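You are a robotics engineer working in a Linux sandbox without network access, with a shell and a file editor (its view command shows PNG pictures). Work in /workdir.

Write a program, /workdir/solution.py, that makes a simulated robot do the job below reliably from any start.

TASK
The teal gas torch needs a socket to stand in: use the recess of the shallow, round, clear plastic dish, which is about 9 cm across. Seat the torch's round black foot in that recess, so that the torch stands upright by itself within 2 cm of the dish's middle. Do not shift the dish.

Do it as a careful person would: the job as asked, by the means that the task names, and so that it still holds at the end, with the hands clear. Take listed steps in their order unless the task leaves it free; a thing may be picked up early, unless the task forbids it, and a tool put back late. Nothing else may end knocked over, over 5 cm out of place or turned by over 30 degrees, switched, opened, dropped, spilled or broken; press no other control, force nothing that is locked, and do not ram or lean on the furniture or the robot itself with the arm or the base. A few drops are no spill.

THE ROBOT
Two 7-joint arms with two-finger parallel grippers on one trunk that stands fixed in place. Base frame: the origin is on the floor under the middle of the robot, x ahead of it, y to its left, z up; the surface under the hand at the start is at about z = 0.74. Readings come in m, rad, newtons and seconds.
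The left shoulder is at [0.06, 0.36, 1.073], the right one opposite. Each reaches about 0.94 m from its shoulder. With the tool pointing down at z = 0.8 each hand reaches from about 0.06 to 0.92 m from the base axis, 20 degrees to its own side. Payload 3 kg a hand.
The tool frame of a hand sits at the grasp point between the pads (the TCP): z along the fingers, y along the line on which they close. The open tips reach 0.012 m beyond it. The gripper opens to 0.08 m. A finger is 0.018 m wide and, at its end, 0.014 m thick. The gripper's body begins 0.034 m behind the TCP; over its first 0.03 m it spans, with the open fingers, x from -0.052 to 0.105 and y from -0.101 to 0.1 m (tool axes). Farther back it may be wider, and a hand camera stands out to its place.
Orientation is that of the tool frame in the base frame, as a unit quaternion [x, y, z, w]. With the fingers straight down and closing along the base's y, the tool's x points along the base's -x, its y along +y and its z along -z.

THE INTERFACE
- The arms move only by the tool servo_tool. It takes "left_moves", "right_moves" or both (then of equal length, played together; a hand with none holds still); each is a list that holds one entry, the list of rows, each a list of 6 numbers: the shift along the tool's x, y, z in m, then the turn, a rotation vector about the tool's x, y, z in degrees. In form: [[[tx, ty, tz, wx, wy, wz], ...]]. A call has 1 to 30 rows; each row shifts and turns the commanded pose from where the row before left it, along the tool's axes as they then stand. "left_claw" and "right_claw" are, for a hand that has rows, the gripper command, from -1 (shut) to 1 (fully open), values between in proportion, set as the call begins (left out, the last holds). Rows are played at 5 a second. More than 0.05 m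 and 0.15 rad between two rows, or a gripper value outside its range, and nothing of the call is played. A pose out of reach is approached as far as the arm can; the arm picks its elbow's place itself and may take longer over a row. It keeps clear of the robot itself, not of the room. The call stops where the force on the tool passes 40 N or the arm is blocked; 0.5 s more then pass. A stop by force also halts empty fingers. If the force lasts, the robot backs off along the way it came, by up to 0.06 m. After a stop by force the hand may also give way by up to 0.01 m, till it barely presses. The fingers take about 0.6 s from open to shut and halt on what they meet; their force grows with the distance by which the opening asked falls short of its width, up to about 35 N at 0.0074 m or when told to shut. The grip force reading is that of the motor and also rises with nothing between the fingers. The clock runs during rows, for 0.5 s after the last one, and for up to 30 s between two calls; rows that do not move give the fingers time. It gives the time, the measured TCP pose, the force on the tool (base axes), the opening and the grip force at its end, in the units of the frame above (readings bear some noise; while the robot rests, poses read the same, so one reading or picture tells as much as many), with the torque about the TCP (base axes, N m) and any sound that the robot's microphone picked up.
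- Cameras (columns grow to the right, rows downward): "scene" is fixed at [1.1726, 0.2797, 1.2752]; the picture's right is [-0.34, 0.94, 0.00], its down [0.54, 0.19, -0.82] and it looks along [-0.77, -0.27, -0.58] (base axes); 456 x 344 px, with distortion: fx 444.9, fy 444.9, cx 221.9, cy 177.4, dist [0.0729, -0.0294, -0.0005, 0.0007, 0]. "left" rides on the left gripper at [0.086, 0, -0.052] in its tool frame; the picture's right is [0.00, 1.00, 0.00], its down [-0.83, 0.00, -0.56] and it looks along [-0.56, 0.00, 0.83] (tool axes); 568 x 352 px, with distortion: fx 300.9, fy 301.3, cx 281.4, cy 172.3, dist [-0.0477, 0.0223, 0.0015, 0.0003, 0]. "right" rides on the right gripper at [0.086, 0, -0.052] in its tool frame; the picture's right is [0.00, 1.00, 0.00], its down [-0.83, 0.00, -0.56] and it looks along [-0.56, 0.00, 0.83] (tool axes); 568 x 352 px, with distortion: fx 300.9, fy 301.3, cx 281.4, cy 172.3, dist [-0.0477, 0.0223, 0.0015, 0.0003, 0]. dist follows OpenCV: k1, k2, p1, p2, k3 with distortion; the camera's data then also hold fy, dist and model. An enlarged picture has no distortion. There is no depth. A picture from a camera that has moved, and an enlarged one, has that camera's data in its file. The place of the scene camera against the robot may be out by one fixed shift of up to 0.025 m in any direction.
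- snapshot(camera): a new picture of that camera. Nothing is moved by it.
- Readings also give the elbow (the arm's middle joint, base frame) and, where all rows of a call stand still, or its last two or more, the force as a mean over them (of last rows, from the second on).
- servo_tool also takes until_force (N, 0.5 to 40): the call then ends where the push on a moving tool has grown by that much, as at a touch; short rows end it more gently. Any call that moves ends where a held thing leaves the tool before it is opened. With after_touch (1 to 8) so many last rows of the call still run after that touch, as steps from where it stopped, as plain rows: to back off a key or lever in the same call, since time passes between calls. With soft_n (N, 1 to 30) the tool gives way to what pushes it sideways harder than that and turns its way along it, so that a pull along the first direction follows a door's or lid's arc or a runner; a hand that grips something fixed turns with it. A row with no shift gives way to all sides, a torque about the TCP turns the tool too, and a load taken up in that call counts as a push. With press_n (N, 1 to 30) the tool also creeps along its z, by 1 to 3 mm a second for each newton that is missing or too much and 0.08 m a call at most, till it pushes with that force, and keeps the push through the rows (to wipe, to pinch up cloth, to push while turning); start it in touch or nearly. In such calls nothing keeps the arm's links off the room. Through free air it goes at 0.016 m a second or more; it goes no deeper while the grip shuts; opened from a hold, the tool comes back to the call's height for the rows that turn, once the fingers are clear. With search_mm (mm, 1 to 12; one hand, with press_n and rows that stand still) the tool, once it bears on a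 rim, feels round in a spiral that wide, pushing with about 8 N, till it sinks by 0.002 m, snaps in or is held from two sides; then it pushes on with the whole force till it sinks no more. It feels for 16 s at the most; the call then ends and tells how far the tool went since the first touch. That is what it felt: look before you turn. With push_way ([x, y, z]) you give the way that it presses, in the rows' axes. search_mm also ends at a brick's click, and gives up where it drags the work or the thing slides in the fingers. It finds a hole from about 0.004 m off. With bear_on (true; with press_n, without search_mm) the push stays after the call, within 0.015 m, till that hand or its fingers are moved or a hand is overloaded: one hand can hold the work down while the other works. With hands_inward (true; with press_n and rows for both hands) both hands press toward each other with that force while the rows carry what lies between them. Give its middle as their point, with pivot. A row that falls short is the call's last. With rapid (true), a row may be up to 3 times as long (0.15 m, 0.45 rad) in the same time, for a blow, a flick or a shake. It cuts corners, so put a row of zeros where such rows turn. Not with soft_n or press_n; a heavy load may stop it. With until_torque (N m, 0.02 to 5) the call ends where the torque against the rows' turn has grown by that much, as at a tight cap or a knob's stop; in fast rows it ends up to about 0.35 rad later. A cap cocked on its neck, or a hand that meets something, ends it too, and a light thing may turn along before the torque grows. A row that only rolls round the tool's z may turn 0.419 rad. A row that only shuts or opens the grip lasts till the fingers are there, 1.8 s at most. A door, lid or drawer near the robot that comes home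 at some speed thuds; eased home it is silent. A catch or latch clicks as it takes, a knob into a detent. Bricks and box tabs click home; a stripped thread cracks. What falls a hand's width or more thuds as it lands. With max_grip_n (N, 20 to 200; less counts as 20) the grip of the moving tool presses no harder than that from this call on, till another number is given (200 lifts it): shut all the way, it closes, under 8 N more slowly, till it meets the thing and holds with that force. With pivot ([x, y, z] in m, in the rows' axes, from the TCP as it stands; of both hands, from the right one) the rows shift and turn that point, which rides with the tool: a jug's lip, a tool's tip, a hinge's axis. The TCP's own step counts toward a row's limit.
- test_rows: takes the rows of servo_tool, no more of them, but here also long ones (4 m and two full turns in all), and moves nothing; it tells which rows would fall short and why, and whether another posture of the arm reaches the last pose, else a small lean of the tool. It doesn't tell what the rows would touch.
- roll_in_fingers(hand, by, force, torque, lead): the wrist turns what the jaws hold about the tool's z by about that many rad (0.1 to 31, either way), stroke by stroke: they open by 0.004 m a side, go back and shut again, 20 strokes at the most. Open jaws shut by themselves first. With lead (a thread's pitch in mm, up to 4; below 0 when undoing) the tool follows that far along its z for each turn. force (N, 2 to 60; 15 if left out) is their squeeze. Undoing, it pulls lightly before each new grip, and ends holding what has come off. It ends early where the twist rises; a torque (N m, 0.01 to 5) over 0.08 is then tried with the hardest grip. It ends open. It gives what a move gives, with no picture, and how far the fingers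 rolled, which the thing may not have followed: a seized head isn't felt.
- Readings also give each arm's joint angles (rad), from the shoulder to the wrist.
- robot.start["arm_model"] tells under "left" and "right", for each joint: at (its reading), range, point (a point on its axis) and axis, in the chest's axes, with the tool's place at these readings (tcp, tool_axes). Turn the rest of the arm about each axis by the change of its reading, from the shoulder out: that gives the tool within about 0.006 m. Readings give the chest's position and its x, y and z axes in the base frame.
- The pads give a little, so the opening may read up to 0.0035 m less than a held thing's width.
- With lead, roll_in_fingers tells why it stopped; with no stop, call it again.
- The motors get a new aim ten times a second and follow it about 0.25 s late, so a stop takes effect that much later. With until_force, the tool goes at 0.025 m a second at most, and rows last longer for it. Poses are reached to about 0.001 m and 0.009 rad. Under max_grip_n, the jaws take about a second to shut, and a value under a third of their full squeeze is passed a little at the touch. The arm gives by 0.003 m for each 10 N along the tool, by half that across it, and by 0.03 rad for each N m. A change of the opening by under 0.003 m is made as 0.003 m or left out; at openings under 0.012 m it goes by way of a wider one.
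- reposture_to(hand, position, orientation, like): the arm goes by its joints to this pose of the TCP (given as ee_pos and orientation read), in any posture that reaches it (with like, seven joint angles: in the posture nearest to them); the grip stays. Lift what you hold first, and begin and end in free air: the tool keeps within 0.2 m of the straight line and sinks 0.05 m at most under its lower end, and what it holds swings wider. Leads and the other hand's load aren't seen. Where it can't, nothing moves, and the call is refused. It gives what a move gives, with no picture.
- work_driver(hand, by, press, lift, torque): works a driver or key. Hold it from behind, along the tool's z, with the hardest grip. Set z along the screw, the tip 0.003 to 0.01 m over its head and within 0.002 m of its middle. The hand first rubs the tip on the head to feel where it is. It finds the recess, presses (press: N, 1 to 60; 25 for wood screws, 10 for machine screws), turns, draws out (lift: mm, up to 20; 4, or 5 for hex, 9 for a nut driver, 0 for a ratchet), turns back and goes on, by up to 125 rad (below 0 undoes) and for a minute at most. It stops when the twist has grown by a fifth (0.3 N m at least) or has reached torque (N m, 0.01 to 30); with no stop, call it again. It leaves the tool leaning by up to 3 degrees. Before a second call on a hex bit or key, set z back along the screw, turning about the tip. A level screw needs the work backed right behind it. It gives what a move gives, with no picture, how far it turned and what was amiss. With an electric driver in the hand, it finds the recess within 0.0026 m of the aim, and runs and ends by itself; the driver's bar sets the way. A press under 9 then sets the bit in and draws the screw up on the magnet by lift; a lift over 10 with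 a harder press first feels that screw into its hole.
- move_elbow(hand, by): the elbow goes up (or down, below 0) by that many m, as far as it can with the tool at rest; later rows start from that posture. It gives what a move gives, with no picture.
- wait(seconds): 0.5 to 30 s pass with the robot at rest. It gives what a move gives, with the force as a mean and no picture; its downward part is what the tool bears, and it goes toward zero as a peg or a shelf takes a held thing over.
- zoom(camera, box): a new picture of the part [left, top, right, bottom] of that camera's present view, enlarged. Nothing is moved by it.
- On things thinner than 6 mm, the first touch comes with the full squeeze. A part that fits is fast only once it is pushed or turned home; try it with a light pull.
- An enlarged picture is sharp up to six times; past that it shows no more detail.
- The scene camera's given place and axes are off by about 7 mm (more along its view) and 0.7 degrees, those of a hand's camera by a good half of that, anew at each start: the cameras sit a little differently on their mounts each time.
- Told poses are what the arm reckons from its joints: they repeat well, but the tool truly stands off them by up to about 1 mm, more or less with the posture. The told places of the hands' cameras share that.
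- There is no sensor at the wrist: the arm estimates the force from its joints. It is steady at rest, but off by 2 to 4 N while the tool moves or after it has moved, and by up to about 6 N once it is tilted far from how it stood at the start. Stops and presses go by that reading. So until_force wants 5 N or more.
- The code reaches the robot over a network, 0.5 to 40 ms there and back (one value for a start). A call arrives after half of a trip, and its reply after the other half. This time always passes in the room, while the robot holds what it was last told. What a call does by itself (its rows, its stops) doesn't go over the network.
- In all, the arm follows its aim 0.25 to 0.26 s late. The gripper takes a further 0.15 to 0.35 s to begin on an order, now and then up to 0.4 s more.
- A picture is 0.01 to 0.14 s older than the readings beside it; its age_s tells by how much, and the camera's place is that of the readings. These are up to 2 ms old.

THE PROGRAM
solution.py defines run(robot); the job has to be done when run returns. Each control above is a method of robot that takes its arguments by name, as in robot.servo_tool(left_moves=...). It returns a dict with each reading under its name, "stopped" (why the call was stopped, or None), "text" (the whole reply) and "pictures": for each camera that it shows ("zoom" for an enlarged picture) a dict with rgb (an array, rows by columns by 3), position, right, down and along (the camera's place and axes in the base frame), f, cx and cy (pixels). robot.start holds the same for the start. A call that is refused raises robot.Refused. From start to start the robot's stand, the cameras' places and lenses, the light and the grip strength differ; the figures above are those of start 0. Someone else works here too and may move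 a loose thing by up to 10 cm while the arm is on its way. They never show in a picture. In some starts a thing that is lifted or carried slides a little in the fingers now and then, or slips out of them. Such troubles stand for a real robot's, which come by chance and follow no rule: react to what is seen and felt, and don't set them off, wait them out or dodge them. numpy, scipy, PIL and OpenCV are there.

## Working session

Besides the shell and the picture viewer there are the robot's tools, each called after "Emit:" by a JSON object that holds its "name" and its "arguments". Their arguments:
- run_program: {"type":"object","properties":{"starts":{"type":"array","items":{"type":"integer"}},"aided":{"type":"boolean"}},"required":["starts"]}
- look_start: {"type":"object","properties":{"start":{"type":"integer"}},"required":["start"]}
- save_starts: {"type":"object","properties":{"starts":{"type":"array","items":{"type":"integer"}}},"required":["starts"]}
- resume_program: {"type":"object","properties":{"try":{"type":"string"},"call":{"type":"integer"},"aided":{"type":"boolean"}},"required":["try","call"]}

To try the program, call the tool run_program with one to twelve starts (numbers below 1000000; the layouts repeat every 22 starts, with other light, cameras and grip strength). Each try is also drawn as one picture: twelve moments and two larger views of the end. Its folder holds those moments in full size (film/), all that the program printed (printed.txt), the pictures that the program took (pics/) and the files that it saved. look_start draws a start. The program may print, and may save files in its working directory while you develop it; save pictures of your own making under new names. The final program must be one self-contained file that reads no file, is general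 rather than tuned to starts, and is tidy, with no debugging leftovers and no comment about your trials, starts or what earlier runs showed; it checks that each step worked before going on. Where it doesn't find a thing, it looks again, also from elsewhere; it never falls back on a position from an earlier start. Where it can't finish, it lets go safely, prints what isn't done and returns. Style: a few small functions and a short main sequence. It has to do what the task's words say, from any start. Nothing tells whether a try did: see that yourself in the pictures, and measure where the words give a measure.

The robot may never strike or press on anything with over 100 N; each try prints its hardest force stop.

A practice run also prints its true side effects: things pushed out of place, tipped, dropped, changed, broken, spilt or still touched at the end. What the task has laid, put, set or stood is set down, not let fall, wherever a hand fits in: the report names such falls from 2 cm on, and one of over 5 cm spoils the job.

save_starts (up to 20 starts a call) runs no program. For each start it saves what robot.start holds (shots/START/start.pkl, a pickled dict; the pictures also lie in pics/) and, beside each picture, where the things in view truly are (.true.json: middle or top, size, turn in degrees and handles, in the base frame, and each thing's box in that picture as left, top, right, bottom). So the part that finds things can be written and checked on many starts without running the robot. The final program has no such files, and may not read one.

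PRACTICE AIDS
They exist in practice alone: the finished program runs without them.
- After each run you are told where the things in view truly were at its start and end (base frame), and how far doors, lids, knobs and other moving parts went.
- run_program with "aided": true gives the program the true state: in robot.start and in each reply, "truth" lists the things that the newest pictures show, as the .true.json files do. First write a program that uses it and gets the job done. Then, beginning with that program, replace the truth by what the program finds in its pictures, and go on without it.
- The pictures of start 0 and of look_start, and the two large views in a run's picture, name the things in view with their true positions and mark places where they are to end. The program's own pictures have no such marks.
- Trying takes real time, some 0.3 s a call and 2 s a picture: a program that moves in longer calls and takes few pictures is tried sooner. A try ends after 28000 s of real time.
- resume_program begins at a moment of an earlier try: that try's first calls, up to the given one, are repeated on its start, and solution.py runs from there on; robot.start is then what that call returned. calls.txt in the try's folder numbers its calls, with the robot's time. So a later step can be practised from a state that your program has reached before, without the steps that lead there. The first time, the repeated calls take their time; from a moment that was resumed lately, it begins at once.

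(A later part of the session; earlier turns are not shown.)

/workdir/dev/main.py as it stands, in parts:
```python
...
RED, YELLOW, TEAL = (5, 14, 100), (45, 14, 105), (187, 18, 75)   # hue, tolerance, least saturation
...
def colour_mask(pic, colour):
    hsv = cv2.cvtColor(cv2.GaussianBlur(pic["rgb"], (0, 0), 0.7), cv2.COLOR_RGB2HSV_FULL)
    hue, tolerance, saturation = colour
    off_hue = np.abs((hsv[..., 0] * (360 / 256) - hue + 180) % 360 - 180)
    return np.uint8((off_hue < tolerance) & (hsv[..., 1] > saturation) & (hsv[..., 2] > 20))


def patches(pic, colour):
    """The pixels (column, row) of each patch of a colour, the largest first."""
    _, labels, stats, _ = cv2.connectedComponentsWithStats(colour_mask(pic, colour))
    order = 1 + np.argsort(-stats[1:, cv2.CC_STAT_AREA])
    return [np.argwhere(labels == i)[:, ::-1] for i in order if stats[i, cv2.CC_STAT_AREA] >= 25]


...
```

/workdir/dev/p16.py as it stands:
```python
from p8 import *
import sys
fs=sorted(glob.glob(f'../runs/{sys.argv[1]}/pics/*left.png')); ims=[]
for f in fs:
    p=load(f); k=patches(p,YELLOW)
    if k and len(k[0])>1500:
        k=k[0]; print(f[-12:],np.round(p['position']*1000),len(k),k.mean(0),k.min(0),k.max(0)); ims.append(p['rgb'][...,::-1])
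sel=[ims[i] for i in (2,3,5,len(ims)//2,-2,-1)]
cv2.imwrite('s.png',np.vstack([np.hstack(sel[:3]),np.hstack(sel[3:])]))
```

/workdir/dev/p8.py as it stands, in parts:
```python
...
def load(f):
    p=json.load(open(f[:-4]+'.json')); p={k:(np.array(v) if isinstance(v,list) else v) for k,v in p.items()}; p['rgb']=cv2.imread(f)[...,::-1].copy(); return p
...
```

```bash
cd /workdir; cp dev/main.py solution.py; grep -v fit_dish runs/021_start205/out.txt | cut -c1-330 | sed -n 12,70p
```

```text
  T t=21.0 tcp=[0.7493, -0.0411, 0.8116] F=[-0.8, 1.3, -2.2] w=0.08 torch [0.794, -0.087, 0.818] y-135.0 t0 [0.74, 0.896] ;  dish [0.87, 0.036, 0.754] y-135.0 t0 [0.749, 0.76] ; r key [0.765, -0.057, 0.871] yNone tNone  ;  knob [0.783, -0.076, 0.901] yNone tNone  [0.783, -0.076, 0.896]
  T t=22.1 tcp=[0.7683, -0.0619, 0.8128] F=[0.1, 2.3, -2.0] w=0.08 torch [0.794, -0.087, 0.818] y-135.0 t0 [0.74, 0.896] ;  dish [0.87, 0.036, 0.754] y-135.0 t0 [0.749, 0.76] ; r key [0.765, -0.057, 0.871] yNone tNone  ;  knob [0.783, -0.076, 0.901] yNone tNone  [0.783, -0.076, 0.896]
  T t=23.2 tcp=[0.7818, -0.0735, 0.8123] F=[-0.5, 2.0, -1.1] w=0.08 torch [0.794, -0.087, 0.818] y-135.0 t0 [0.74, 0.896] ;  dish [0.87, 0.036, 0.754] y-135.0 t0 [0.749, 0.76] ; r key [0.765, -0.057, 0.871] yNone tNone  ;  knob [0.783, -0.076, 0.901] yNone tNone  [0.783, -0.076, 0.896]
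  T t=25.3 tcp=[0.7816, -0.0736, 0.8123] F=[-0.2, 1.3, -2.8] w=0.0394 torch [0.794, -0.087, 0.818] y-135.0 t0 [0.74, 0.896] ;  dish [0.87, 0.036, 0.754] y-135.0 t0 [0.749, 0.76] ; r key [0.765, -0.057, 0.871] yNone tNone  ;  knob [0.784, -0.076, 0.901] yNone tNone  [0.784, -0.076, 0.896]
take -> ([0.7071, -0.7071, 0.0], 0.1391) | t=25.3 tcp=[0.7816, -0.0736, 0.8123] w=0.0394 stop=False q=[-0.049, 1.384, 0.864, 1.169, 2.349, 0.469, -0.229]
sole_z -> 0.7386 | t=25.3 tcp=[0.7816, -0.0736, 0.8123] w=0.0394 stop=False
  T t=26.5 tcp=[0.7809, -0.0748, 0.8477] F=[1.0, 1.2, -4.2] w=0.0391 torch [0.793, -0.088, 0.826] y-136.0 t1 [0.747, 0.904] ;  dish [0.87, 0.036, 0.754] y-135.0 t0 [0.749, 0.76] ; r key [0.764, -0.058, 0.879] yNone tNone  ;  knob [0.783, -0.077, 0.909] yNone tNone  [0.783, -0.077, 0.904]
sole_z -> 0.7450 | t=26.5 tcp=[0.7809, -0.0748, 0.8477] w=0.0391 stop=False
carry raised Setback('the torch slipped in the fingers')
  T t=28.0 tcp=[0.7821, -0.0741, 0.8403] F=[0.3, 0.6, -1.8] w=0.0391 torch [0.794, -0.087, 0.818] y-135.0 t1 [0.74, 0.897] ;  dish [0.87, 0.036, 0.754] y-135.0 t0 [0.749, 0.76] ; r key [0.765, -0.057, 0.871] yNone tNone  ;  knob [0.784, -0.076, 0.902] yNone tNone  [0.784, -0.076, 0.897]
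sole_z -> 0.7375 | t=28.0 tcp=[0.7821, -0.0741, 0.8403] w=0.0391 stop=True
lower -> True | t=28.0 tcp=[0.7821, -0.0741, 0.8403] w=0.0391 stop=True
put_back -> None | t=28.0 tcp=[0.7821, -0.0741, 0.8403] w=0.0391 stop=True
  T t=29.9 tcp=[0.782, -0.0741, 0.8402] F=[0.4, 0.6, -1.5] w=0.08 torch [0.793, -0.088, 0.818] y-135.0 t0 [0.74, 0.896] ;  dish [0.87, 0.036, 0.754] y-135.0 t0 [0.749, 0.76] ; r key [0.764, -0.058, 0.871] yNone tNone  ;  knob [0.783, -0.077, 0.901] yNone tNone  [0.783, -0.077, 0.896]
  T t=31.6 tcp=[0.7189, -0.0108, 0.8411] F=[-0.1, 2.4, -1.8] w=0.08 torch [0.793, -0.088, 0.818] y-135.0 t0 [0.74, 0.896] ;  dish [0.87, 0.036, 0.754] y-135.0 t0 [0.749, 0.76] ; r key [0.764, -0.058, 0.871] yNone tNone  ;  knob [0.783, -0.077, 0.901] yNone tNone  [0.783, -0.077, 0.896]
  T t=34.1 tcp=[0.7032, 0.1033, 0.9689] F=[0.7, 2.0, -2.6] w=0.08 torch [0.793, -0.088, 0.818] y-135.0 t0 [0.74, 0.896] ;  dish [0.87, 0.036, 0.754] y-135.0 t0 [0.749, 0.76] ; r key [0.764, -0.058, 0.871] yNone tNone  ;  knob [0.783, -0.077, 0.901] yNone tNone  [0.783, -0.077, 0.896]
  T t=37.8 tcp=[0.8176, 0.0778, 0.9514] F=[0.3, -1.5, -1.5] w=0.08 torch [0.793, -0.088, 0.818] y-135.0 t0 [0.74, 0.896] ;  dish [0.87, 0.036, 0.754] y-135.0 t0 [0.749, 0.76] ;  knob [0.783, -0.077, 0.901] yNone tNone  [0.783, -0.077, 0.896]; r key [0.764, -0.058, 0.871] yNone tNone  
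  T t=39.6 tcp=[0.7366, 0.0695, 0.9328] F=[0.4, 0.7, -0.1] w=0.08 torch [0.793, -0.088, 0.818] y-135.0 t0 [0.74, 0.896] ;  dish [0.87, 0.036, 0.754] y-135.0 t0 [0.749, 0.76] ; r key [0.764, -0.058, 0.871] yNone tNone  ;  knob [0.783, -0.077, 0.901] yNone tNone  [0.783, -0.077, 0.896]
  T t=42.4 tcp=[0.7099, 0.0891, 0.8879] F=[-0.6, 1.6, -1.2] w=0.08 torch [0.793, -0.088, 0.818] y-135.0 t0 [0.74, 0.896] ;  dish [0.87, 0.036, 0.754] y-135.0 t0 [0.749, 0.76] ; r key [0.764, -0.058, 0.871] yNone tNone  ;  knob [0.783, -0.077, 0.901] yNone tNone  [0.783, -0.077, 0.896]
triangulate -> (([0.7838, -0.0761, 0.9004], [0.7656, -0.0574, 0.8712], [0.8696, 0.0364, 0.7509]), [-0.002, -0.0038, -0.0032, 0.0026, -0.0034, -0.002])
survey -> ([0.7838, -0.0761, 0.9004], [0.7656, -0.0574, 0.8712], [0.8696, 0.0364, 0.7509]) | t=42.4 tcp=[0.7099, 0.0891, 0.8879] w=0.08 stop=False q=[-0.634, 1.052, 1.035, 1.911, 2.735, 0.572, -0.168]
is_seated -> False
dish_from_afar -> [0.8487, 0.0306, 0.7509]
  T t=44.6 tcp=[0.6831, 0.0251, 0.8633] F=[0.8, 0.6, 0.0] w=0.08 torch [0.793, -0.088, 0.818] y-135.0 t0 [0.74, 0.896] ;  dish [0.87, 0.036, 0.754] y-135.0 t0 [0.749, 0.76] ; r key [0.764, -0.058, 0.871] yNone tNone  ;  knob [0.783, -0.077, 0.901] yNone tNone  [0.783, -0.077, 0.896]
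  T t=46.1 tcp=[0.7168, -0.0104, 0.8224] F=[0.4, 1.0, -1.1] w=0.08 torch [0.793, -0.088, 0.818] y-135.0 t0 [0.74, 0.896] ;  dish [0.87, 0.036, 0.754] y-135.0 t0 [0.749, 0.76] ; r key [0.764, -0.058, 0.871] yNone tNone  ;  knob [0.783, -0.077, 0.901] yNone tNone  [0.783, -0.077, 0.896]
  T t=47.5 tcp=[0.7502, -0.0416, 0.8119] F=[1.5, 1.4, 0.6] w=0.08 torch [0.793, -0.088, 0.818] y-135.0 t0 [0.74, 0.896] ;  dish [0.87, 0.036, 0.754] y-135.0 t0 [0.749, 0.76] ; r key [0.764, -0.058, 0.871] yNone tNone  ;  knob [0.783, -0.077, 0.901] yNone tNone  [0.783, -0.077, 0.896]
  T t=48.4 tcp=[0.7689, -0.062, 0.8127] F=[1.0, 0.7, -1.6] w=0.08 torch [0.793, -0.088, 0.818] y-135.0 t0 [0.74, 0.896] ;  dish [0.87, 0.036, 0.754] y-135.0 t0 [0.749, 0.76] ; r key [0.764, -0.058, 0.871] yNone tNone  ;  knob [0.783, -0.077, 0.901] yNone tNone  [0.783, -0.077, 0.896]
  T t=49.3 tcp=[0.7822, -0.0734, 0.8126] F=[1.1, 1.9, -0.4] w=0.08 torch [0.793, -0.088, 0.818] y-135.0 t0 [0.74, 0.896] ;  dish [0.87, 0.036, 0.754] y-135.0 t0 [0.749, 0.76] ; r key [0.764, -0.058, 0.871] yNone tNone  ;  knob [0.783, -0.077, 0.901] yNone tNone  [0.783, -0.077, 0.896]
  T t=51.6 tcp=[0.7823, -0.0732, 0.8126] F=[1.1, 2.2, -1.0] w=0.0394 torch [0.795, -0.086, 0.818] y-135.0 t0 [0.74, 0.896] ;  dish [0.87, 0.036, 0.754] y-135.0 t0 [0.749, 0.76] ; r key [0.765, -0.057, 0.871] yNone tNone  ;  knob [0.784, -0.076, 0.901] yNone tNone  [0.784, -0.076, 0.896]
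take -> ([0.7071, -0.7071, 0.0], 0.1390) | t=51.6 tcp=[0.7823, -0.0732, 0.8126] w=0.0394 stop=False q=[-0.026, 1.36, 0.819, 1.173, 2.374, 0.487, -0.201]
sole_z -> 0.7384 | t=51.6 tcp=[0.7823, -0.0732, 0.8126] w=0.0394 stop=False
  T t=52.8 tcp=[0.7819, -0.0738, 0.8474] F=[-0.8, 2.3, -4.7] w=0.0394 torch [0.795, -0.087, 0.853] y-135.0 t0 [0.775, 0.931] ;  dish [0.87, 0.036, 0.754] y-135.0 t0 [0.749, 0.76] ; r key [0.765, -0.057, 0.906] yNone tNone  ;  knob [0.784, -0.076, 0.936] yNone tNone  [0.784, -0.076, 0.932]
sole_z -> 0.7735 | t=52.8 tcp=[0.7819, -0.0738, 0.8474] w=0.0394 stop=False
  T t=53.5 tcp=[0.7884, -0.0657, 0.8468] F=[0.0, 2.3, -3.4] w=0.0394 torch [0.801, -0.079, 0.853] y-135.0 t0 [0.774, 0.931] ;  dish [0.87, 0.036, 0.754] y-135.0 t0 [0.749, 0.76] ; r key [0.771, -0.049, 0.905] yNone tNone  ;  knob [0.79, -0.068, 0.936] yNone tNone  [0.79, -0.068, 0.931]
sole_z -> 0.7724 | t=53.5 tcp=[0.7884, -0.0657, 0.8468] w=0.0394 stop=False
  T t=54.2 tcp=[0.7937, -0.0586, 0.8468] F=[-0.7, 0.6, -4.2] w=0.0394 torch [0.807, -0.072, 0.852] y-135.0 t0 [0.774, 0.931] ;  dish [0.87, 0.036, 0.754] y-135.0 t0 [0.749, 0.76] ; r key [0.777, -0.042, 0.905] yNone tNone  ;  knob [0.796, -0.061, 0.936] yNone tNone  [0.796, -0.061, 0.931]
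sole_z -> 0.7732 | t=54.2 tcp=[0.7937, -0.0586, 0.8468] w=0.0394 stop=False
  T t=55.0 tcp=[0.7988, -0.0506, 0.8468] F=[-1.2, 1.0, -4.0] w=0.0394 torch [0.811, -0.064, 0.852] y-135.0 t0 [0.774, 0.93] ;  dish [0.87, 0.036, 0.754] y-135.0 t0 [0.749, 0.76] ; r key [0.782, -0.034, 0.905] yNone tNone  ;  knob [0.801, -0.053, 0.936] yNone tNone  [0.801, -0.053, 0.931]
sole_z -> 0.7730 | t=55.0 tcp=[0.7988, -0.0506, 0.8468] w=0.0394 stop=False
  T t=55.7 tcp=[0.8056, -0.0432, 0.8468] F=[1.4, 0.6, -4.6] w=0.0394 torch [0.818, -0.056, 0.852] y-135.0 t0 [0.774, 0.931] ;  dish [0.87, 0.036, 0.754] y-135.0 t0 [0.749, 0.76] ; r key [0.789, -0.027, 0.905] yNone tNone  ;  knob [0.807, -0.046, 0.935] yNone tNone  [0.807, -0.046, 0.931]
sole_z -> 0.7728 | t=55.7 tcp=[0.8056, -0.0432, 0.8468] w=0.0394 stop=False
  T t=56.4 tcp=[0.8109, -0.0364, 0.847] F=[0.1, 0.1, -3.7] w=0.0394 torch [0.823, -0.049, 0.853] y-135.0 t0 [0.775, 0.931] ;  dish [0.87, 0.036, 0.754] y-135.0 t0 [0.749, 0.76] ; r key [0.794, -0.02, 0.906] yNone tNone  ;  knob [0.813, -0.039, 0.936] yNone tNone  [0.813, -0.039, 0.931]
sole_z -> 0.7731 | t=56.4 tcp=[0.8109, -0.0364, 0.847] w=0.0394 stop=False
  T t=57.2 tcp=[0.8161, -0.0276, 0.8463] F=[0.4, 0.4, -4.3] w=0.0394 torch [0.829, -0.041, 0.852] y-135.0 t0 [0.774, 0.93] ;  dish [0.87, 0.036, 0.754] y-135.0 t0 [0.749, 0.76] ; r key [0.799, -0.011, 0.905] yNone tNone  ;  knob [0.818, -0.03, 0.935] yNone tNone  [0.818, -0.03, 0.93]
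sole_z -> 0.7718 | t=57.2 tcp=[0.8161, -0.0276, 0.8463] w=0.0394 stop=False
  T t=57.9 tcp=[0.8225, -0.0213, 0.8471] F=[-0.4, 0.5, -4.8] w=0.0394 torch [0.835, -0.034, 0.853] y-135.0 t0 [0.775, 0.931] ;  dish [0.87, 0.036, 0.754] y-135.0 t0 [0.749, 0.76] ; r key [0.806, -0.005, 0.906] yNone tNone  ;  knob [0.825, -0.024, 0.936] yNone tNone  [0.825, -0.024, 0.931]
sole_z -> 0.7736 | t=57.9 tcp=[0.8225, -0.0213, 0.8471] w=0.0394 stop=False
  T t=58.7 tcp=[0.8272, -0.0137, 0.8476] F=[-0.8, 0.9, -4.6] w=0.0394 torch [0.84, -0.027, 0.853] y-135.0 t0 [0.775, 0.931] ;  dish [0.87, 0.036, 0.754] y-135.0 t0 [0.749, 0.76] ; r key [0.811, 0.003, 0.906] yNone tNone  ;  knob [0.829, -0.016, 0.936] yNone tNone  [0.829, -0.016, 0.932]
sole_z -> 0.7739 | t=58.7 tcp=[0.8272, -0.0137, 0.8476] w=0.0394 stop=False
  T t=59.4 tcp=[0.834, -0.0072, 0.8456] F=[0.3, 1.3, -3.6] w=0.0394 torch [0.846, -0.02, 0.851] y-135.0 t0 [0.773, 0.93] ;  dish [0.87, 0.036, 0.754] y-135.0 t0 [0.749, 0.76] ; r key [0.817, 0.009, 0.904] yNone tNone  ;  knob [0.835, -0.01, 0.935] yNone tNone  [0.835, -0.01, 0.93]
sole_z -> 0.7716 | t=59.4 tcp=[0.834, -0.0072, 0.8456] w=0.0394 stop=False
  T t=60.1 tcp=[0.8389, 0.0018, 0.8478] F=[0.2, 2.6, -4.4] w=0.0394 torch [0.851, -0.011, 0.854] y-135.0 t0 [0.775, 0.932] ;  dish [0.87, 0.036, 0.754] y-135.0 t0 [0.749, 0.76] ; r key [0.822, 0.019, 0.906] yNone tNone  ;  knob [0.841, 0.0, 0.937] yNone tNone  [0.841, 0.0, 0.932]
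sole_z -> 0.7734 | t=60.1 tcp=[0.8389, 0.0018, 0.8478] w=0.0394 stop=False
  T t=60.9 tcp=[0.8448, 0.0084, 0.8466] F=[0.2, 0.8, -4.0] w=0.0394 torch [0.857, -0.005, 0.852] y-135.0 t0 [0.774, 0.93] ;  dish [0.87, 0.036, 0.754] y-135.0 t0 [0.749, 0.76] ; r key [0.828, 0.025, 0.905] yNone tNone  ;  knob [0.847, 0.006, 0.935] yNone tNone  [0.847, 0.006, 0.931]
sole_z -> 0.7729 | t=60.9 tcp=[0.8448, 0.0084, 0.8466] w=0.0394 stop=False
  T t=61.6 tcp=[0.8501, 0.0164, 0.8471] F=[-1.2, 0.0, -3.7] w=0.0394 torch [0.862, 0.003, 0.853] y-136.0 t0 [0.775, 0.931] ;  dish [0.87, 0.036, 0.754] y-135.0 t0 [0.749, 0.76] ; r key [0.833, 0.033, 0.906] yNone tNone  ;  knob [0.852, 0.014, 0.936] yNone tNone  [0.852, 0.014, 0.931]
sole_z -> 0.7729 | t=61.6 tcp=[0.8501, 0.0164, 0.8471] w=0.0394 stop=False
  T t=62.4 tcp=[0.8566, 0.0236, 0.8473] F=[-0.4, 1.2, -4.2] w=0.0394 torch [0.869, 0.011, 0.853] y-135.0 t0 [0.775, 0.931] ;  dish [0.87, 0.036, 0.754] y-135.0 t0 [0.749, 0.76] ; r key [0.84, 0.04, 0.906] yNone tNone  ;  knob [0.858, 0.021, 0.936] yNone tNone  [0.858, 0.021, 0.931]
sole_z -> 0.7729 | t=62.4 tcp=[0.8566, 0.0236, 0.8473] w=0.0394 stop=False
```

```bash
cd /workdir; cat dev/slips.py; cd dev; python slips.py 2>&1 | tail -40; ls ../runs | sed 's/_.*//' | uniq -c; cat p8.py | head -30
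```

```text
import sys,re,glob
tot=0;steps=0
for d in sorted(glob.glob(sys.argv[1])):
    try: L=open(d+'/out.txt').read().splitlines()
    except Exception: continue
    prev=None;i=0;slack=False
    for l in L:
        if l.startswith('take ->'): prev=None;i=0;tot+=1
        if l.startswith('SLACK'): slack=True
        m=re.match(r'sole_z -> ([\d.]+).*tcp=\[[^,]+, [^,]+, ([\d.]+)',l)
        if m:
            g=(float(m[2])-float(m[1]))*1000; steps+=1
            if prev is not None and abs(g-prev)>2.8 and not slack: print(d[8:],'step',i,'%.1f -> %.1f'%(prev,g))
            prev=g;i+=1;slack=False
print(tot,'grasps',steps,'steps')
Traceback (most recent call last):
  File "/workdir/dev/slips.py", line 3, in <module>
    for d in sorted(glob.glob(sys.argv[1])):
                              ~~~~~~~~^^^
IndexError: list index out of range
      1 003
      1 004
      6 005
      1 006
      8 007
      1 008
      1 009
      6 010
      3 011
      6 012
     12 013
      6 014
      8 015
      8 016
      4 017
      1 018
      6 019
     12 020
      1 021
import pickle,glob,json
from main import *
np.set_printoptions(precision=1,suppress=True,linewidth=200)
def load(f):
    p=json.load(open(f[:-4]+'.json')); p={k:(np.array(v) if isinstance(v,list) else v) for k,v in p.items()}; p['rgb']=cv2.imread(f)[...,::-1].copy(); return p
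if __name__=='__main__':
  for f in sorted(glob.glob('../runs/011_start7/pics/*left.png'))[9:24]:
    pic=load(f); key=patches(pic,YELLOW)[0]; c=int(np.median(key[:,0])); print(f[-12:],c,key[np.abs(key[:,0]-c)<5,1].min(),key.mean(0),len(key))
  h=level_way(-45)
  ME={'start0':[1.6,-1.5,.5,.2,0,.2],'start20':[1.7,3,2.3,0,-.2,-.1],'start5':[-1.4,1.1,2.7,-.2,.1,-.2],'start7':[6.4,-.4,-8.2,-.5,-.3,-.1],'start9':[-1.8,0,-1,-.4,-.4,-.2]}
  for n,x in ME.items():
    x=np.array(x)*([.001]*3+[np.pi/180]*3)
    for q in pickle.load(open(f'../runs/010_{n}/log.pkl','rb')):
        if q['tag']=='slid':
            p,R=q['pose']; pic=dict(q['pic']); Q=Rotation.from_rotvec(R@x[3:6]).as_matrix()
            pic['position']=pic['position']+R@x[:3]
            for a in('right','down','along'): pic[a]=Q@pic[a]
            k=patches(pic,RED)[0]
            if not is_cut_off(pic,k): print(n,len(k),(on_plane(pic,k.mean(0),p+0.003*h,h)-q['truth']['torch gas knob']['centre'])*1000)
```

```bash
cd /workdir/dev; python slips.py '../runs/0*'; cat > p17.py <<'EOF'
from p8 import *
import sys,re
from multiprocessing import Pool
def marks(pic):
    m=np.zeros(pic['rgb'].shape[:2],bool)
    for c in (YELLOW,RED):
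        for p in patches(pic,c)[:1]:
            if len(p)>1500: m[p[:,1],p[:,0]]=True
    return m
def one(d):
    fs=sorted(glob.glob(d+'/pics/*left.png')); out=[]; seq=[]
    for f in fs:
        p=load(f)
        if abs(p['along'][2]+0.63)>0.03: 
            if seq: out.append(seq); seq=[]
            continue
        seq.append((f[-12:-9],p['position'],colour_mask(p,YELLOW)>0))
    if seq: out.append(seq)
    res=[]
    for s in out:
        if len(s)<6: continue
        # grasp picture: the one before the first rise of more than 15 mm
        z=np.array([q[1][2] for q in s]); up=np.nonzero(np.diff(z)>0.015)[0]
        if not len(up): continue
        g=up[0]; m0=s[g][2]
        res.append([round((m0&q[2]).sum()/max(1,(m0|q[2]).sum()),2) for q in s[g+1:]])
    return d,res
if __name__=='__main__':
    ds=[d for a in sys.argv[1:] for d in sorted(glob.glob(f'../runs/{a}_*'))]
    with Pool(4) as P:
        for d,res in P.imap(one,ds):
            for r in res: print(d[8:],'n',len(r),'min(carry)',min(r[:-1] or r),'last',r[-1], r if min(r)<0.88 else '')
EOF
python p17.py 012 013 014 019 020 021 | sed 's/np.float64//g' | cut -c1-220
```

```text
012_start20 step 1 73.9 -> 78.4
013_start104 step 1 74.5 -> 111.5
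014_start14 step 1 74.4 -> 109.0
014_start19 step 1 73.8 -> 97.5
016_start23 step 1 74.4 -> 107.2
016_start25 step 1 73.4 -> 109.2
017_start25 step 1 74.3 -> 109.8
017_start25 step 1 73.9 -> 104.4
021_start205 step 1 73.7 -> 102.7
82 grasps 1072 steps
012_start1 n 11 min(carry) 0.96 last 0.95 
012_start12 n 11 min(carry) 0.69 last 0.7 [(0.98), (0.7), (0.69), (0.69), (0.7), (0.69), (0.7), (0.69), (0.69), (0.69), (0.7)]
012_start2 n 11 min(carry) 0.98 last 0.98 
012_start20 n 11 min(carry) 0.62 last 0.63 [(0.73), (0.73), (0.73), (0.62), (0.62), (0.62), (0.62), (0.62), (0.62), (0.63), (0.63)]
012_start3 n 11 min(carry) 0.98 last 0.98 
012_start9 n 11 min(carry) 0.97 last 0.97 
013_start100 n 11 min(carry) 0.96 last 0.97 
013_start101 n 11 min(carry) 0.97 last 0.97 
013_start102 n 11 min(carry) 0.96 last 0.97 
013_start103 n 11 min(carry) 0.97 last 0.98 
013_start104 n 2 min(carry) 0.02 last 0.02 [(0.02), (0.02)]
013_start104 n 11 min(carry) 0.95 last 0.96 
013_start105 n 11 min(carry) 0.94 last 0.93 
013_start106 n 11 min(carry) 0.98 last 0.94 
013_start107 n 11 min(carry) 0.81 last 0.82 [(0.99), (0.99), (0.99), (0.98), (0.98), (0.98), (0.98), (0.82), (0.82), (0.81), (0.82)]
013_start108 n 11 min(carry) 0.98 last 0.98 
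013_start109 n 11 min(carry) 0.97 last 0.97 
013_start110 n 11 min(carry) 0.96 last 0.95 
013_start111 n 11 min(carry) 0.97 last 0.96 
014_start14 n 2 min(carry) 0.03 last 0.04 [(0.03), (0.04)]
014_start14 n 5 min(carry) 0.02 last 0.02 [(0.98), (0.99), (0.99), (0.02), (0.02)]
014_start14 n 8 min(carry) 0.98 last 0.98 
014_start15 n 13 min(carry) 0.04 last 0.04 [(0.97), (0.98), (0.96), (0.98), (0.98), (0.04), (0.04), (0.04), (0.04), (0.04), (0.04), (0.04), (0.04)]
014_start15 n 12 min(carry) 0.98 last 0.98 
014_start16 n 17 min(carry) 0.44 last 0.46 [(0.97), (0.98), (0.98), (0.98), (0.97), (0.98), (0.97), (0.45), (0.45), (0.44), (0.45), (0.45), (0.45), (0.44), (0.44), (0.44), (0.46)]
014_start16 n 11 min(carry) 0.97 last 0.97 
014_start17 n 11 min(carry) 0.97 last 0.3 [(0.98), (0.98), (0.98), (0.97), (0.98), (0.98), (0.98), (0.98), (0.98), (0.98), (0.3)]
014_start18 n 26 min(carry) 0.95 last 0.95 
014_start18 n 11 min(carry) 0.97 last 0.98 
014_start19 n 2 min(carry) 0.16 last 0.17 [(0.16), (0.17)]
014_start19 n 11 min(carry) 0.56 last 0.59 [(0.69), (0.68), (0.68), (0.68), (0.67), (0.69), (0.56), (0.56), (0.57), (0.56), (0.59)]
019_start15 n 31 min(carry) 0.16 last 0.16 [(0.96), (0.97), (0.96), (0.96), (0.95), (0.95), (0.94), (0.97), (0.96), (0.38), (0.38), (0.38), (0.38), (0.38), (0.38), (0.16), (0.16), (0.16), (0.16), (0.16), (0.16), (0.16), 
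019_start15 n 18 min(carry) 0.93 last 0.98 
019_start21 n 32 min(carry) 0.0 last 0.0 [(0.98), (0.97), (0.97), (0.97), (0.97), (0.98), (0.97), (0.97), (0.98), (0.97), (0.98), (0.29), (0.29), (0.29), (0.29), (0.29), (0.04), (0.04), (0.04), (0.04), (0.0), (0.0), (0.0
019_start21 n 16 min(carry) 0.97 last 0.98 
019_start22 n 32 min(carry) 0.26 last 0.27 [(0.96), (0.96), (0.96), (0.97), (0.96), (0.97), (0.96), (0.96), (0.96), (0.96), (0.96), (0.97), (0.96), (0.97), (0.26), (0.26), (0.26), (0.26), (0.26), (0.26), (0.26), (0.26), 
019_start22 n 16 min(carry) 0.96 last 0.97 
019_start23 n 16 min(carry) 0.97 last 0.98 
019_start24 n 20 min(carry) 0.05 last 0.11 [(0.97), (0.98), (0.98), (0.98), (0.98), (0.97), (0.98), (0.97), (0.06), (0.06), (0.06), (0.05), (0.08), (0.08), (0.08), (0.08), (0.08), (0.08), (0.08), (0.11)]
019_start25 n 16 min(carry) 0.97 last 0.96 
020_start200 n 15 min(carry) 0.96 last 0.93 
020_start201 n 16 min(carry) 0.98 last 0.97 
020_start202 n 16 min(carry) 0.96 last 0.97 
020_start203 n 16 min(carry) 0.96 last 0.95 
020_start204 n 16 min(carry) 0.97 last 0.97 
020_start205 n 16 min(carry) 0.61 last 0.57 [(0.97), (0.97), (0.97), (0.97), (0.97), (0.97), (0.97), (0.78), (0.62), (0.61), (0.62), (0.62), (0.62), (0.62), (0.62), (0.57)]
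020_start206 n 15 min(carry) 0.98 last 0.98 
020_start207 n 16 min(carry) 0.99 last 0.99 
020_start208 n 16 min(carry) 0.98 last 0.98 
020_start209 n 16 min(carry) 0.97 last 0.98 
020_start210 n 16 min(carry) 0.96 last 0.95 
020_start211 n 16 min(carry) 0.97 last 0.98 
021_start205 n 2 min(carry) 0.05 last 0.05 [(0.05), (0.05)]
021_start205 n 16 min(carry) 0.96 last 0.95 
```

```bash
cd /workdir; for d in 012_start12 012_start20 013_start107 014_start19 012_start1 013_start100; do echo $d; grep -E '^(survey|lower)' runs/$d/out.txt | cut -c1-150; done; cd dev; for d in 012_start12 012_start20 013_start107 014_start19; do echo $d; python p16.py $d | tail -13 | cut -c1-120; cp s.png s_$d.png; done; python - <<'EOF'
import cv2,numpy as np
ims=[cv2.imread(f's_{d}.png') for d in '012_start12 012_start20 013_start107 014_start19'.split()]
rows=[np.hstack([im[:352,568:1136] if i!=3 else im[:352,1136:],im[352:,568:1136],im[352:,1136:]]) for i,im in enumerate(ims)]
cv2.imwrite('s.png',np.vstack(rows))
EOF
```

```text
012_start12
survey -> ([0.7857, -0.0765, 0.9004], [0.7673, -0.0579, 0.8712], [0.8708, 0.0353, 0.7509]) | t=15.5 tcp=[0.7145, 0.0936, 0.8872] w=0.0802 stop=False q
lower -> True | t=39.4 tcp=[0.8697, 0.0375, 0.8298] w=0.0391 stop=True
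survey -> ([0.8703, 0.0377, 0.913], [0.8536, 0.0569, 0.8833], [0.8713, 0.0354, 0.7506]) | t=53.0 tcp=[0.7649, 0.1467, 0.8882] w=0.0798 stop=False q=[-
012_start20
survey -> ([0.7481, -0.0419, 0.9002], [0.7298, -0.0234, 0.8708], [0.8336, 0.0692, 0.7506]) | t=15.6 tcp=[0.6805, 0.1306, 0.8884] w=0.0801 stop=False q
lower -> True | t=39.9 tcp=[0.8326, 0.072, 0.8298] w=0.0392 stop=True
survey -> ([0.8335, 0.0706, 0.9124], [0.8168, 0.0897, 0.8826], [0.8339, 0.0697, 0.7504]) | t=53.1 tcp=[0.7294, 0.1818, 0.8886] w=0.0798 stop=False q=[
013_start107
survey -> ([0.7501, -0.0403, 0.9007], [0.7316, -0.0215, 0.8716], [0.8354, 0.0719, 0.7516]) | t=13.4 tcp=[0.681, 0.1295, 0.8891] w=0.08 stop=False q=[-
lower -> True | t=36.0 tcp=[0.833, 0.0742, 0.8275] w=0.039 stop=True
survey -> ([0.8368, 0.0727, 0.9122], [0.8184, 0.0903, 0.8827], [0.8368, 0.0715, 0.7503]) | t=48.4 tcp=[0.7292, 0.1812, 0.8883] w=0.08 stop=False q=[-0
014_start19
survey -> ([0.7476, -0.0421, 0.8988], [0.7293, -0.023, 0.8698], [0.8336, 0.0699, 0.7498]) | t=14.0 tcp=[0.6767, 0.1311, 0.8876] w=0.0799 stop=False q=
lower -> True | t=25.3 tcp=[0.7462, -0.0403, 0.8336] w=0.0392 stop=True
survey -> ([0.7466, -0.041, 0.8992], [0.7284, -0.022, 0.8703], [0.8329, 0.0701, 0.7497]) | t=38.2 tcp=[0.676, 0.1294, 0.8885] w=0.0799 stop=False q=[-
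lower -> True | t=60.9 tcp=[0.8312, 0.0722, 0.827] w=0.0392 stop=True
survey -> ([0.8344, 0.0694, 0.9121], [0.8186, 0.0891, 0.8824], [0.8338, 0.0696, 0.7501]) | t=72.6 tcp=[0.7268, 0.1816, 0.8885] w=0.0795 stop=False q=[
012_start1
survey -> ([0.7838, -0.0765, 0.9006], [0.7654, -0.0579, 0.8715], [0.8695, 0.0346, 0.7509]) | t=15.0 tcp=[0.71, 0.092, 0.8886] w=0.08 stop=False q=[-0.
lower -> True | t=37.6 tcp=[0.8678, 0.0365, 0.8258] w=0.0394 stop=True
survey -> ([0.8701, 0.0355, 0.9131], [0.8515, 0.0534, 0.8841], [0.8698, 0.0354, 0.7513]) | t=51.0 tcp=[0.761, 0.1435, 0.8882] w=0.08 stop=False q=[-0.
013_start100
survey -> ([0.786, -0.0753, 0.9001], [0.7675, -0.0568, 0.8709], [0.871, 0.0357, 0.7504]) | t=14.1 tcp=[0.7103, 0.0996, 0.8875] w=0.0802 stop=False q=[
lower -> True | t=37.6 tcp=[0.8698, 0.0376, 0.8257] w=0.0391 stop=True
survey raised Setback('the views do not agree with each other')
survey -> ([0.871, 0.0367, 0.9125], [0.8529, 0.055, 0.883], [0.8712, 0.0358, 0.7505]) | t=62.5 tcp=[0.7602, 0.1512, 0.8883] w=0.0798 stop=False q=[-0.
012_start12
048_left.png [752. -42. 903.] 19382 [260.4 252.5] [185 160] [331 331]
049_left.png [752. -42. 903.] 19341 [260.3 252.9] [185 163] [331 331]
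053_left.png [754. -42. 937.] 19243 [260.5 253.1] [185 166] [331 331]
057_left.png [761. -31. 938.] 16450 [245.4 263.8] [174 177] [308 339]
061_left.png [771. -20. 940.] 16260 [245.4 264.6] [174 183] [308 339]
065_left.png [778. -10. 939.] 16365 [245.5 264.2] [174 180] [308 339]
069_left.png [787.   2. 939.] 16506 [245.5 263.5] [174 180] [308 339]
073_left.png [795.  14. 939.] 16344 [245.4 264.1] [174 181] [307 339]
077_left.png [804.  25. 940.] 16445 [245.5 263.6] [174 179] [308 339]
081_left.png [812.  35. 939.] 16363 [245.5 263.9] [174 177] [308 339]
085_left.png [822.  46. 940.] 16405 [245.5 263.7] [174 178] [307 339]
089_left.png [830.  59. 938.] 16300 [245.5 264.1] [174 182] [307 339]
096_left.png [838.  70. 920.] 16505 [245.6 263.2] [174 176] [308 339]
012_start20
049_left.png [715.  -9. 903.] 16588 [237.1 275.9] [164 197] [301 347]
050_left.png [715.  -9. 903.] 16469 [237.  276.3] [164 194] [301 347]
054_left.png [715.  -8. 937.] 13511 [232.4 290.6] [165 223] [292 351]
058_left.png [722.   2. 941.] 13541 [232.5 290.6] [165 221] [292 351]
062_left.png [732.  13. 941.] 13523 [232.5 290.8] [165 216] [292 351]
066_left.png [740.  24. 941.] 12659 [222.8 293.7] [156 229] [281 351]
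070_left.png [748.  35. 942.] 12751 [222.9 293.3] [156 228] [281 351]
074_left.png [757.  48. 942.] 12800 [222.9 293. ] [156 227] [281 351]
078_left.png [766.  57. 942.] 12723 [222.8 293.4] [156 228] [281 351]
082_left.png [775.  68. 943.] 12799 [222.9 293. ] [156 226] [281 351]
086_left.png [783.  79. 941.] 12736 [222.9 293.3] [156 230] [281 351]
090_left.png [791.  91. 941.] 12864 [223.  292.8] [156 225] [281 351]
097_left.png [800. 104. 920.] 12851 [223.  292.8] [156 225] [281 351]
013_start107
031_left.png [718.  -6. 903.] 15645 [277.8 255.5] [211 178] [344 325]
032_left.png [718.  -6. 903.] 15645 [277.9 255.5] [211 179] [344 325]
034_left.png [717.  -6. 938.] 15626 [277.8 255.7] [211 178] [344 325]
037_left.png [726.   4. 939.] 15562 [277.9 256. ] [211 180] [344 325]
039_left.png [735.  17. 938.] 15593 [277.9 255.8] [211 179] [344 325]
041_left.png [743.  27. 939.] 15424 [278.  256.5] [211 181] [344 325]
043_left.png [752.  38. 938.] 15548 [278. 256.] [211 177] [344 325]
045_left.png [760.  50. 938.] 15476 [278.  256.3] [211 183] [344 325]
047_left.png [769.  62. 938.] 15593 [278.  255.8] [211 178] [344 325]
050_left.png [776.  72. 938.] 14218 [280.9 265.1] [217 192] [344 332]
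052_left.png [787.  83. 941.] 14170 [280.9 265.4] [217 193] [344 332]
054_left.png [795.  95. 941.] 14015 [281. 266.] [217 197] [344 332]
062_left.png [802. 106. 918.] 14126 [281.  265.5] [217 194] [344 332]
014_start19
066_left.png [712.  -7. 902.] 15278 [287.4 245.2] [224 164] [352 315]
067_left.png [712.  -7. 902.] 15111 [287.3 245.9] [224 167] [352 315]
069_left.png [712.  -7. 935.] 14343 [273.3 257.1] [210 181] [334 327]
072_left.png [722.   4. 941.] 14097 [273.3 258. ] [210 182] [333 327]
074_left.png [730.  15. 939.] 14164 [273.3 257.8] [210 182] [334 327]
076_left.png [738.  27. 939.] 14217 [273.4 257.6] [210 182] [334 327]
078_left.png [747.  37. 939.] 14073 [273.3 258.2] [210 184] [334 327]
080_left.png [756.  48. 940.] 14329 [273.5 257. ] [210 178] [334 327]
082_left.png [765.  60. 938.] 13830 [262.9 259.1] [200 185] [321 329]
085_left.png [773.  71. 940.] 13828 [262.9 259. ] [199 183] [321 329]
087_left.png [782.  82. 940.] 14129 [263.1 257.8] [199 180] [321 329]
089_left.png [791.  93. 940.] 13923 [263.  258.5] [199 181] [321 329]
098_left.png [800. 104. 917.] 14158 [263.2 254.1] [200 175] [321 325]
```

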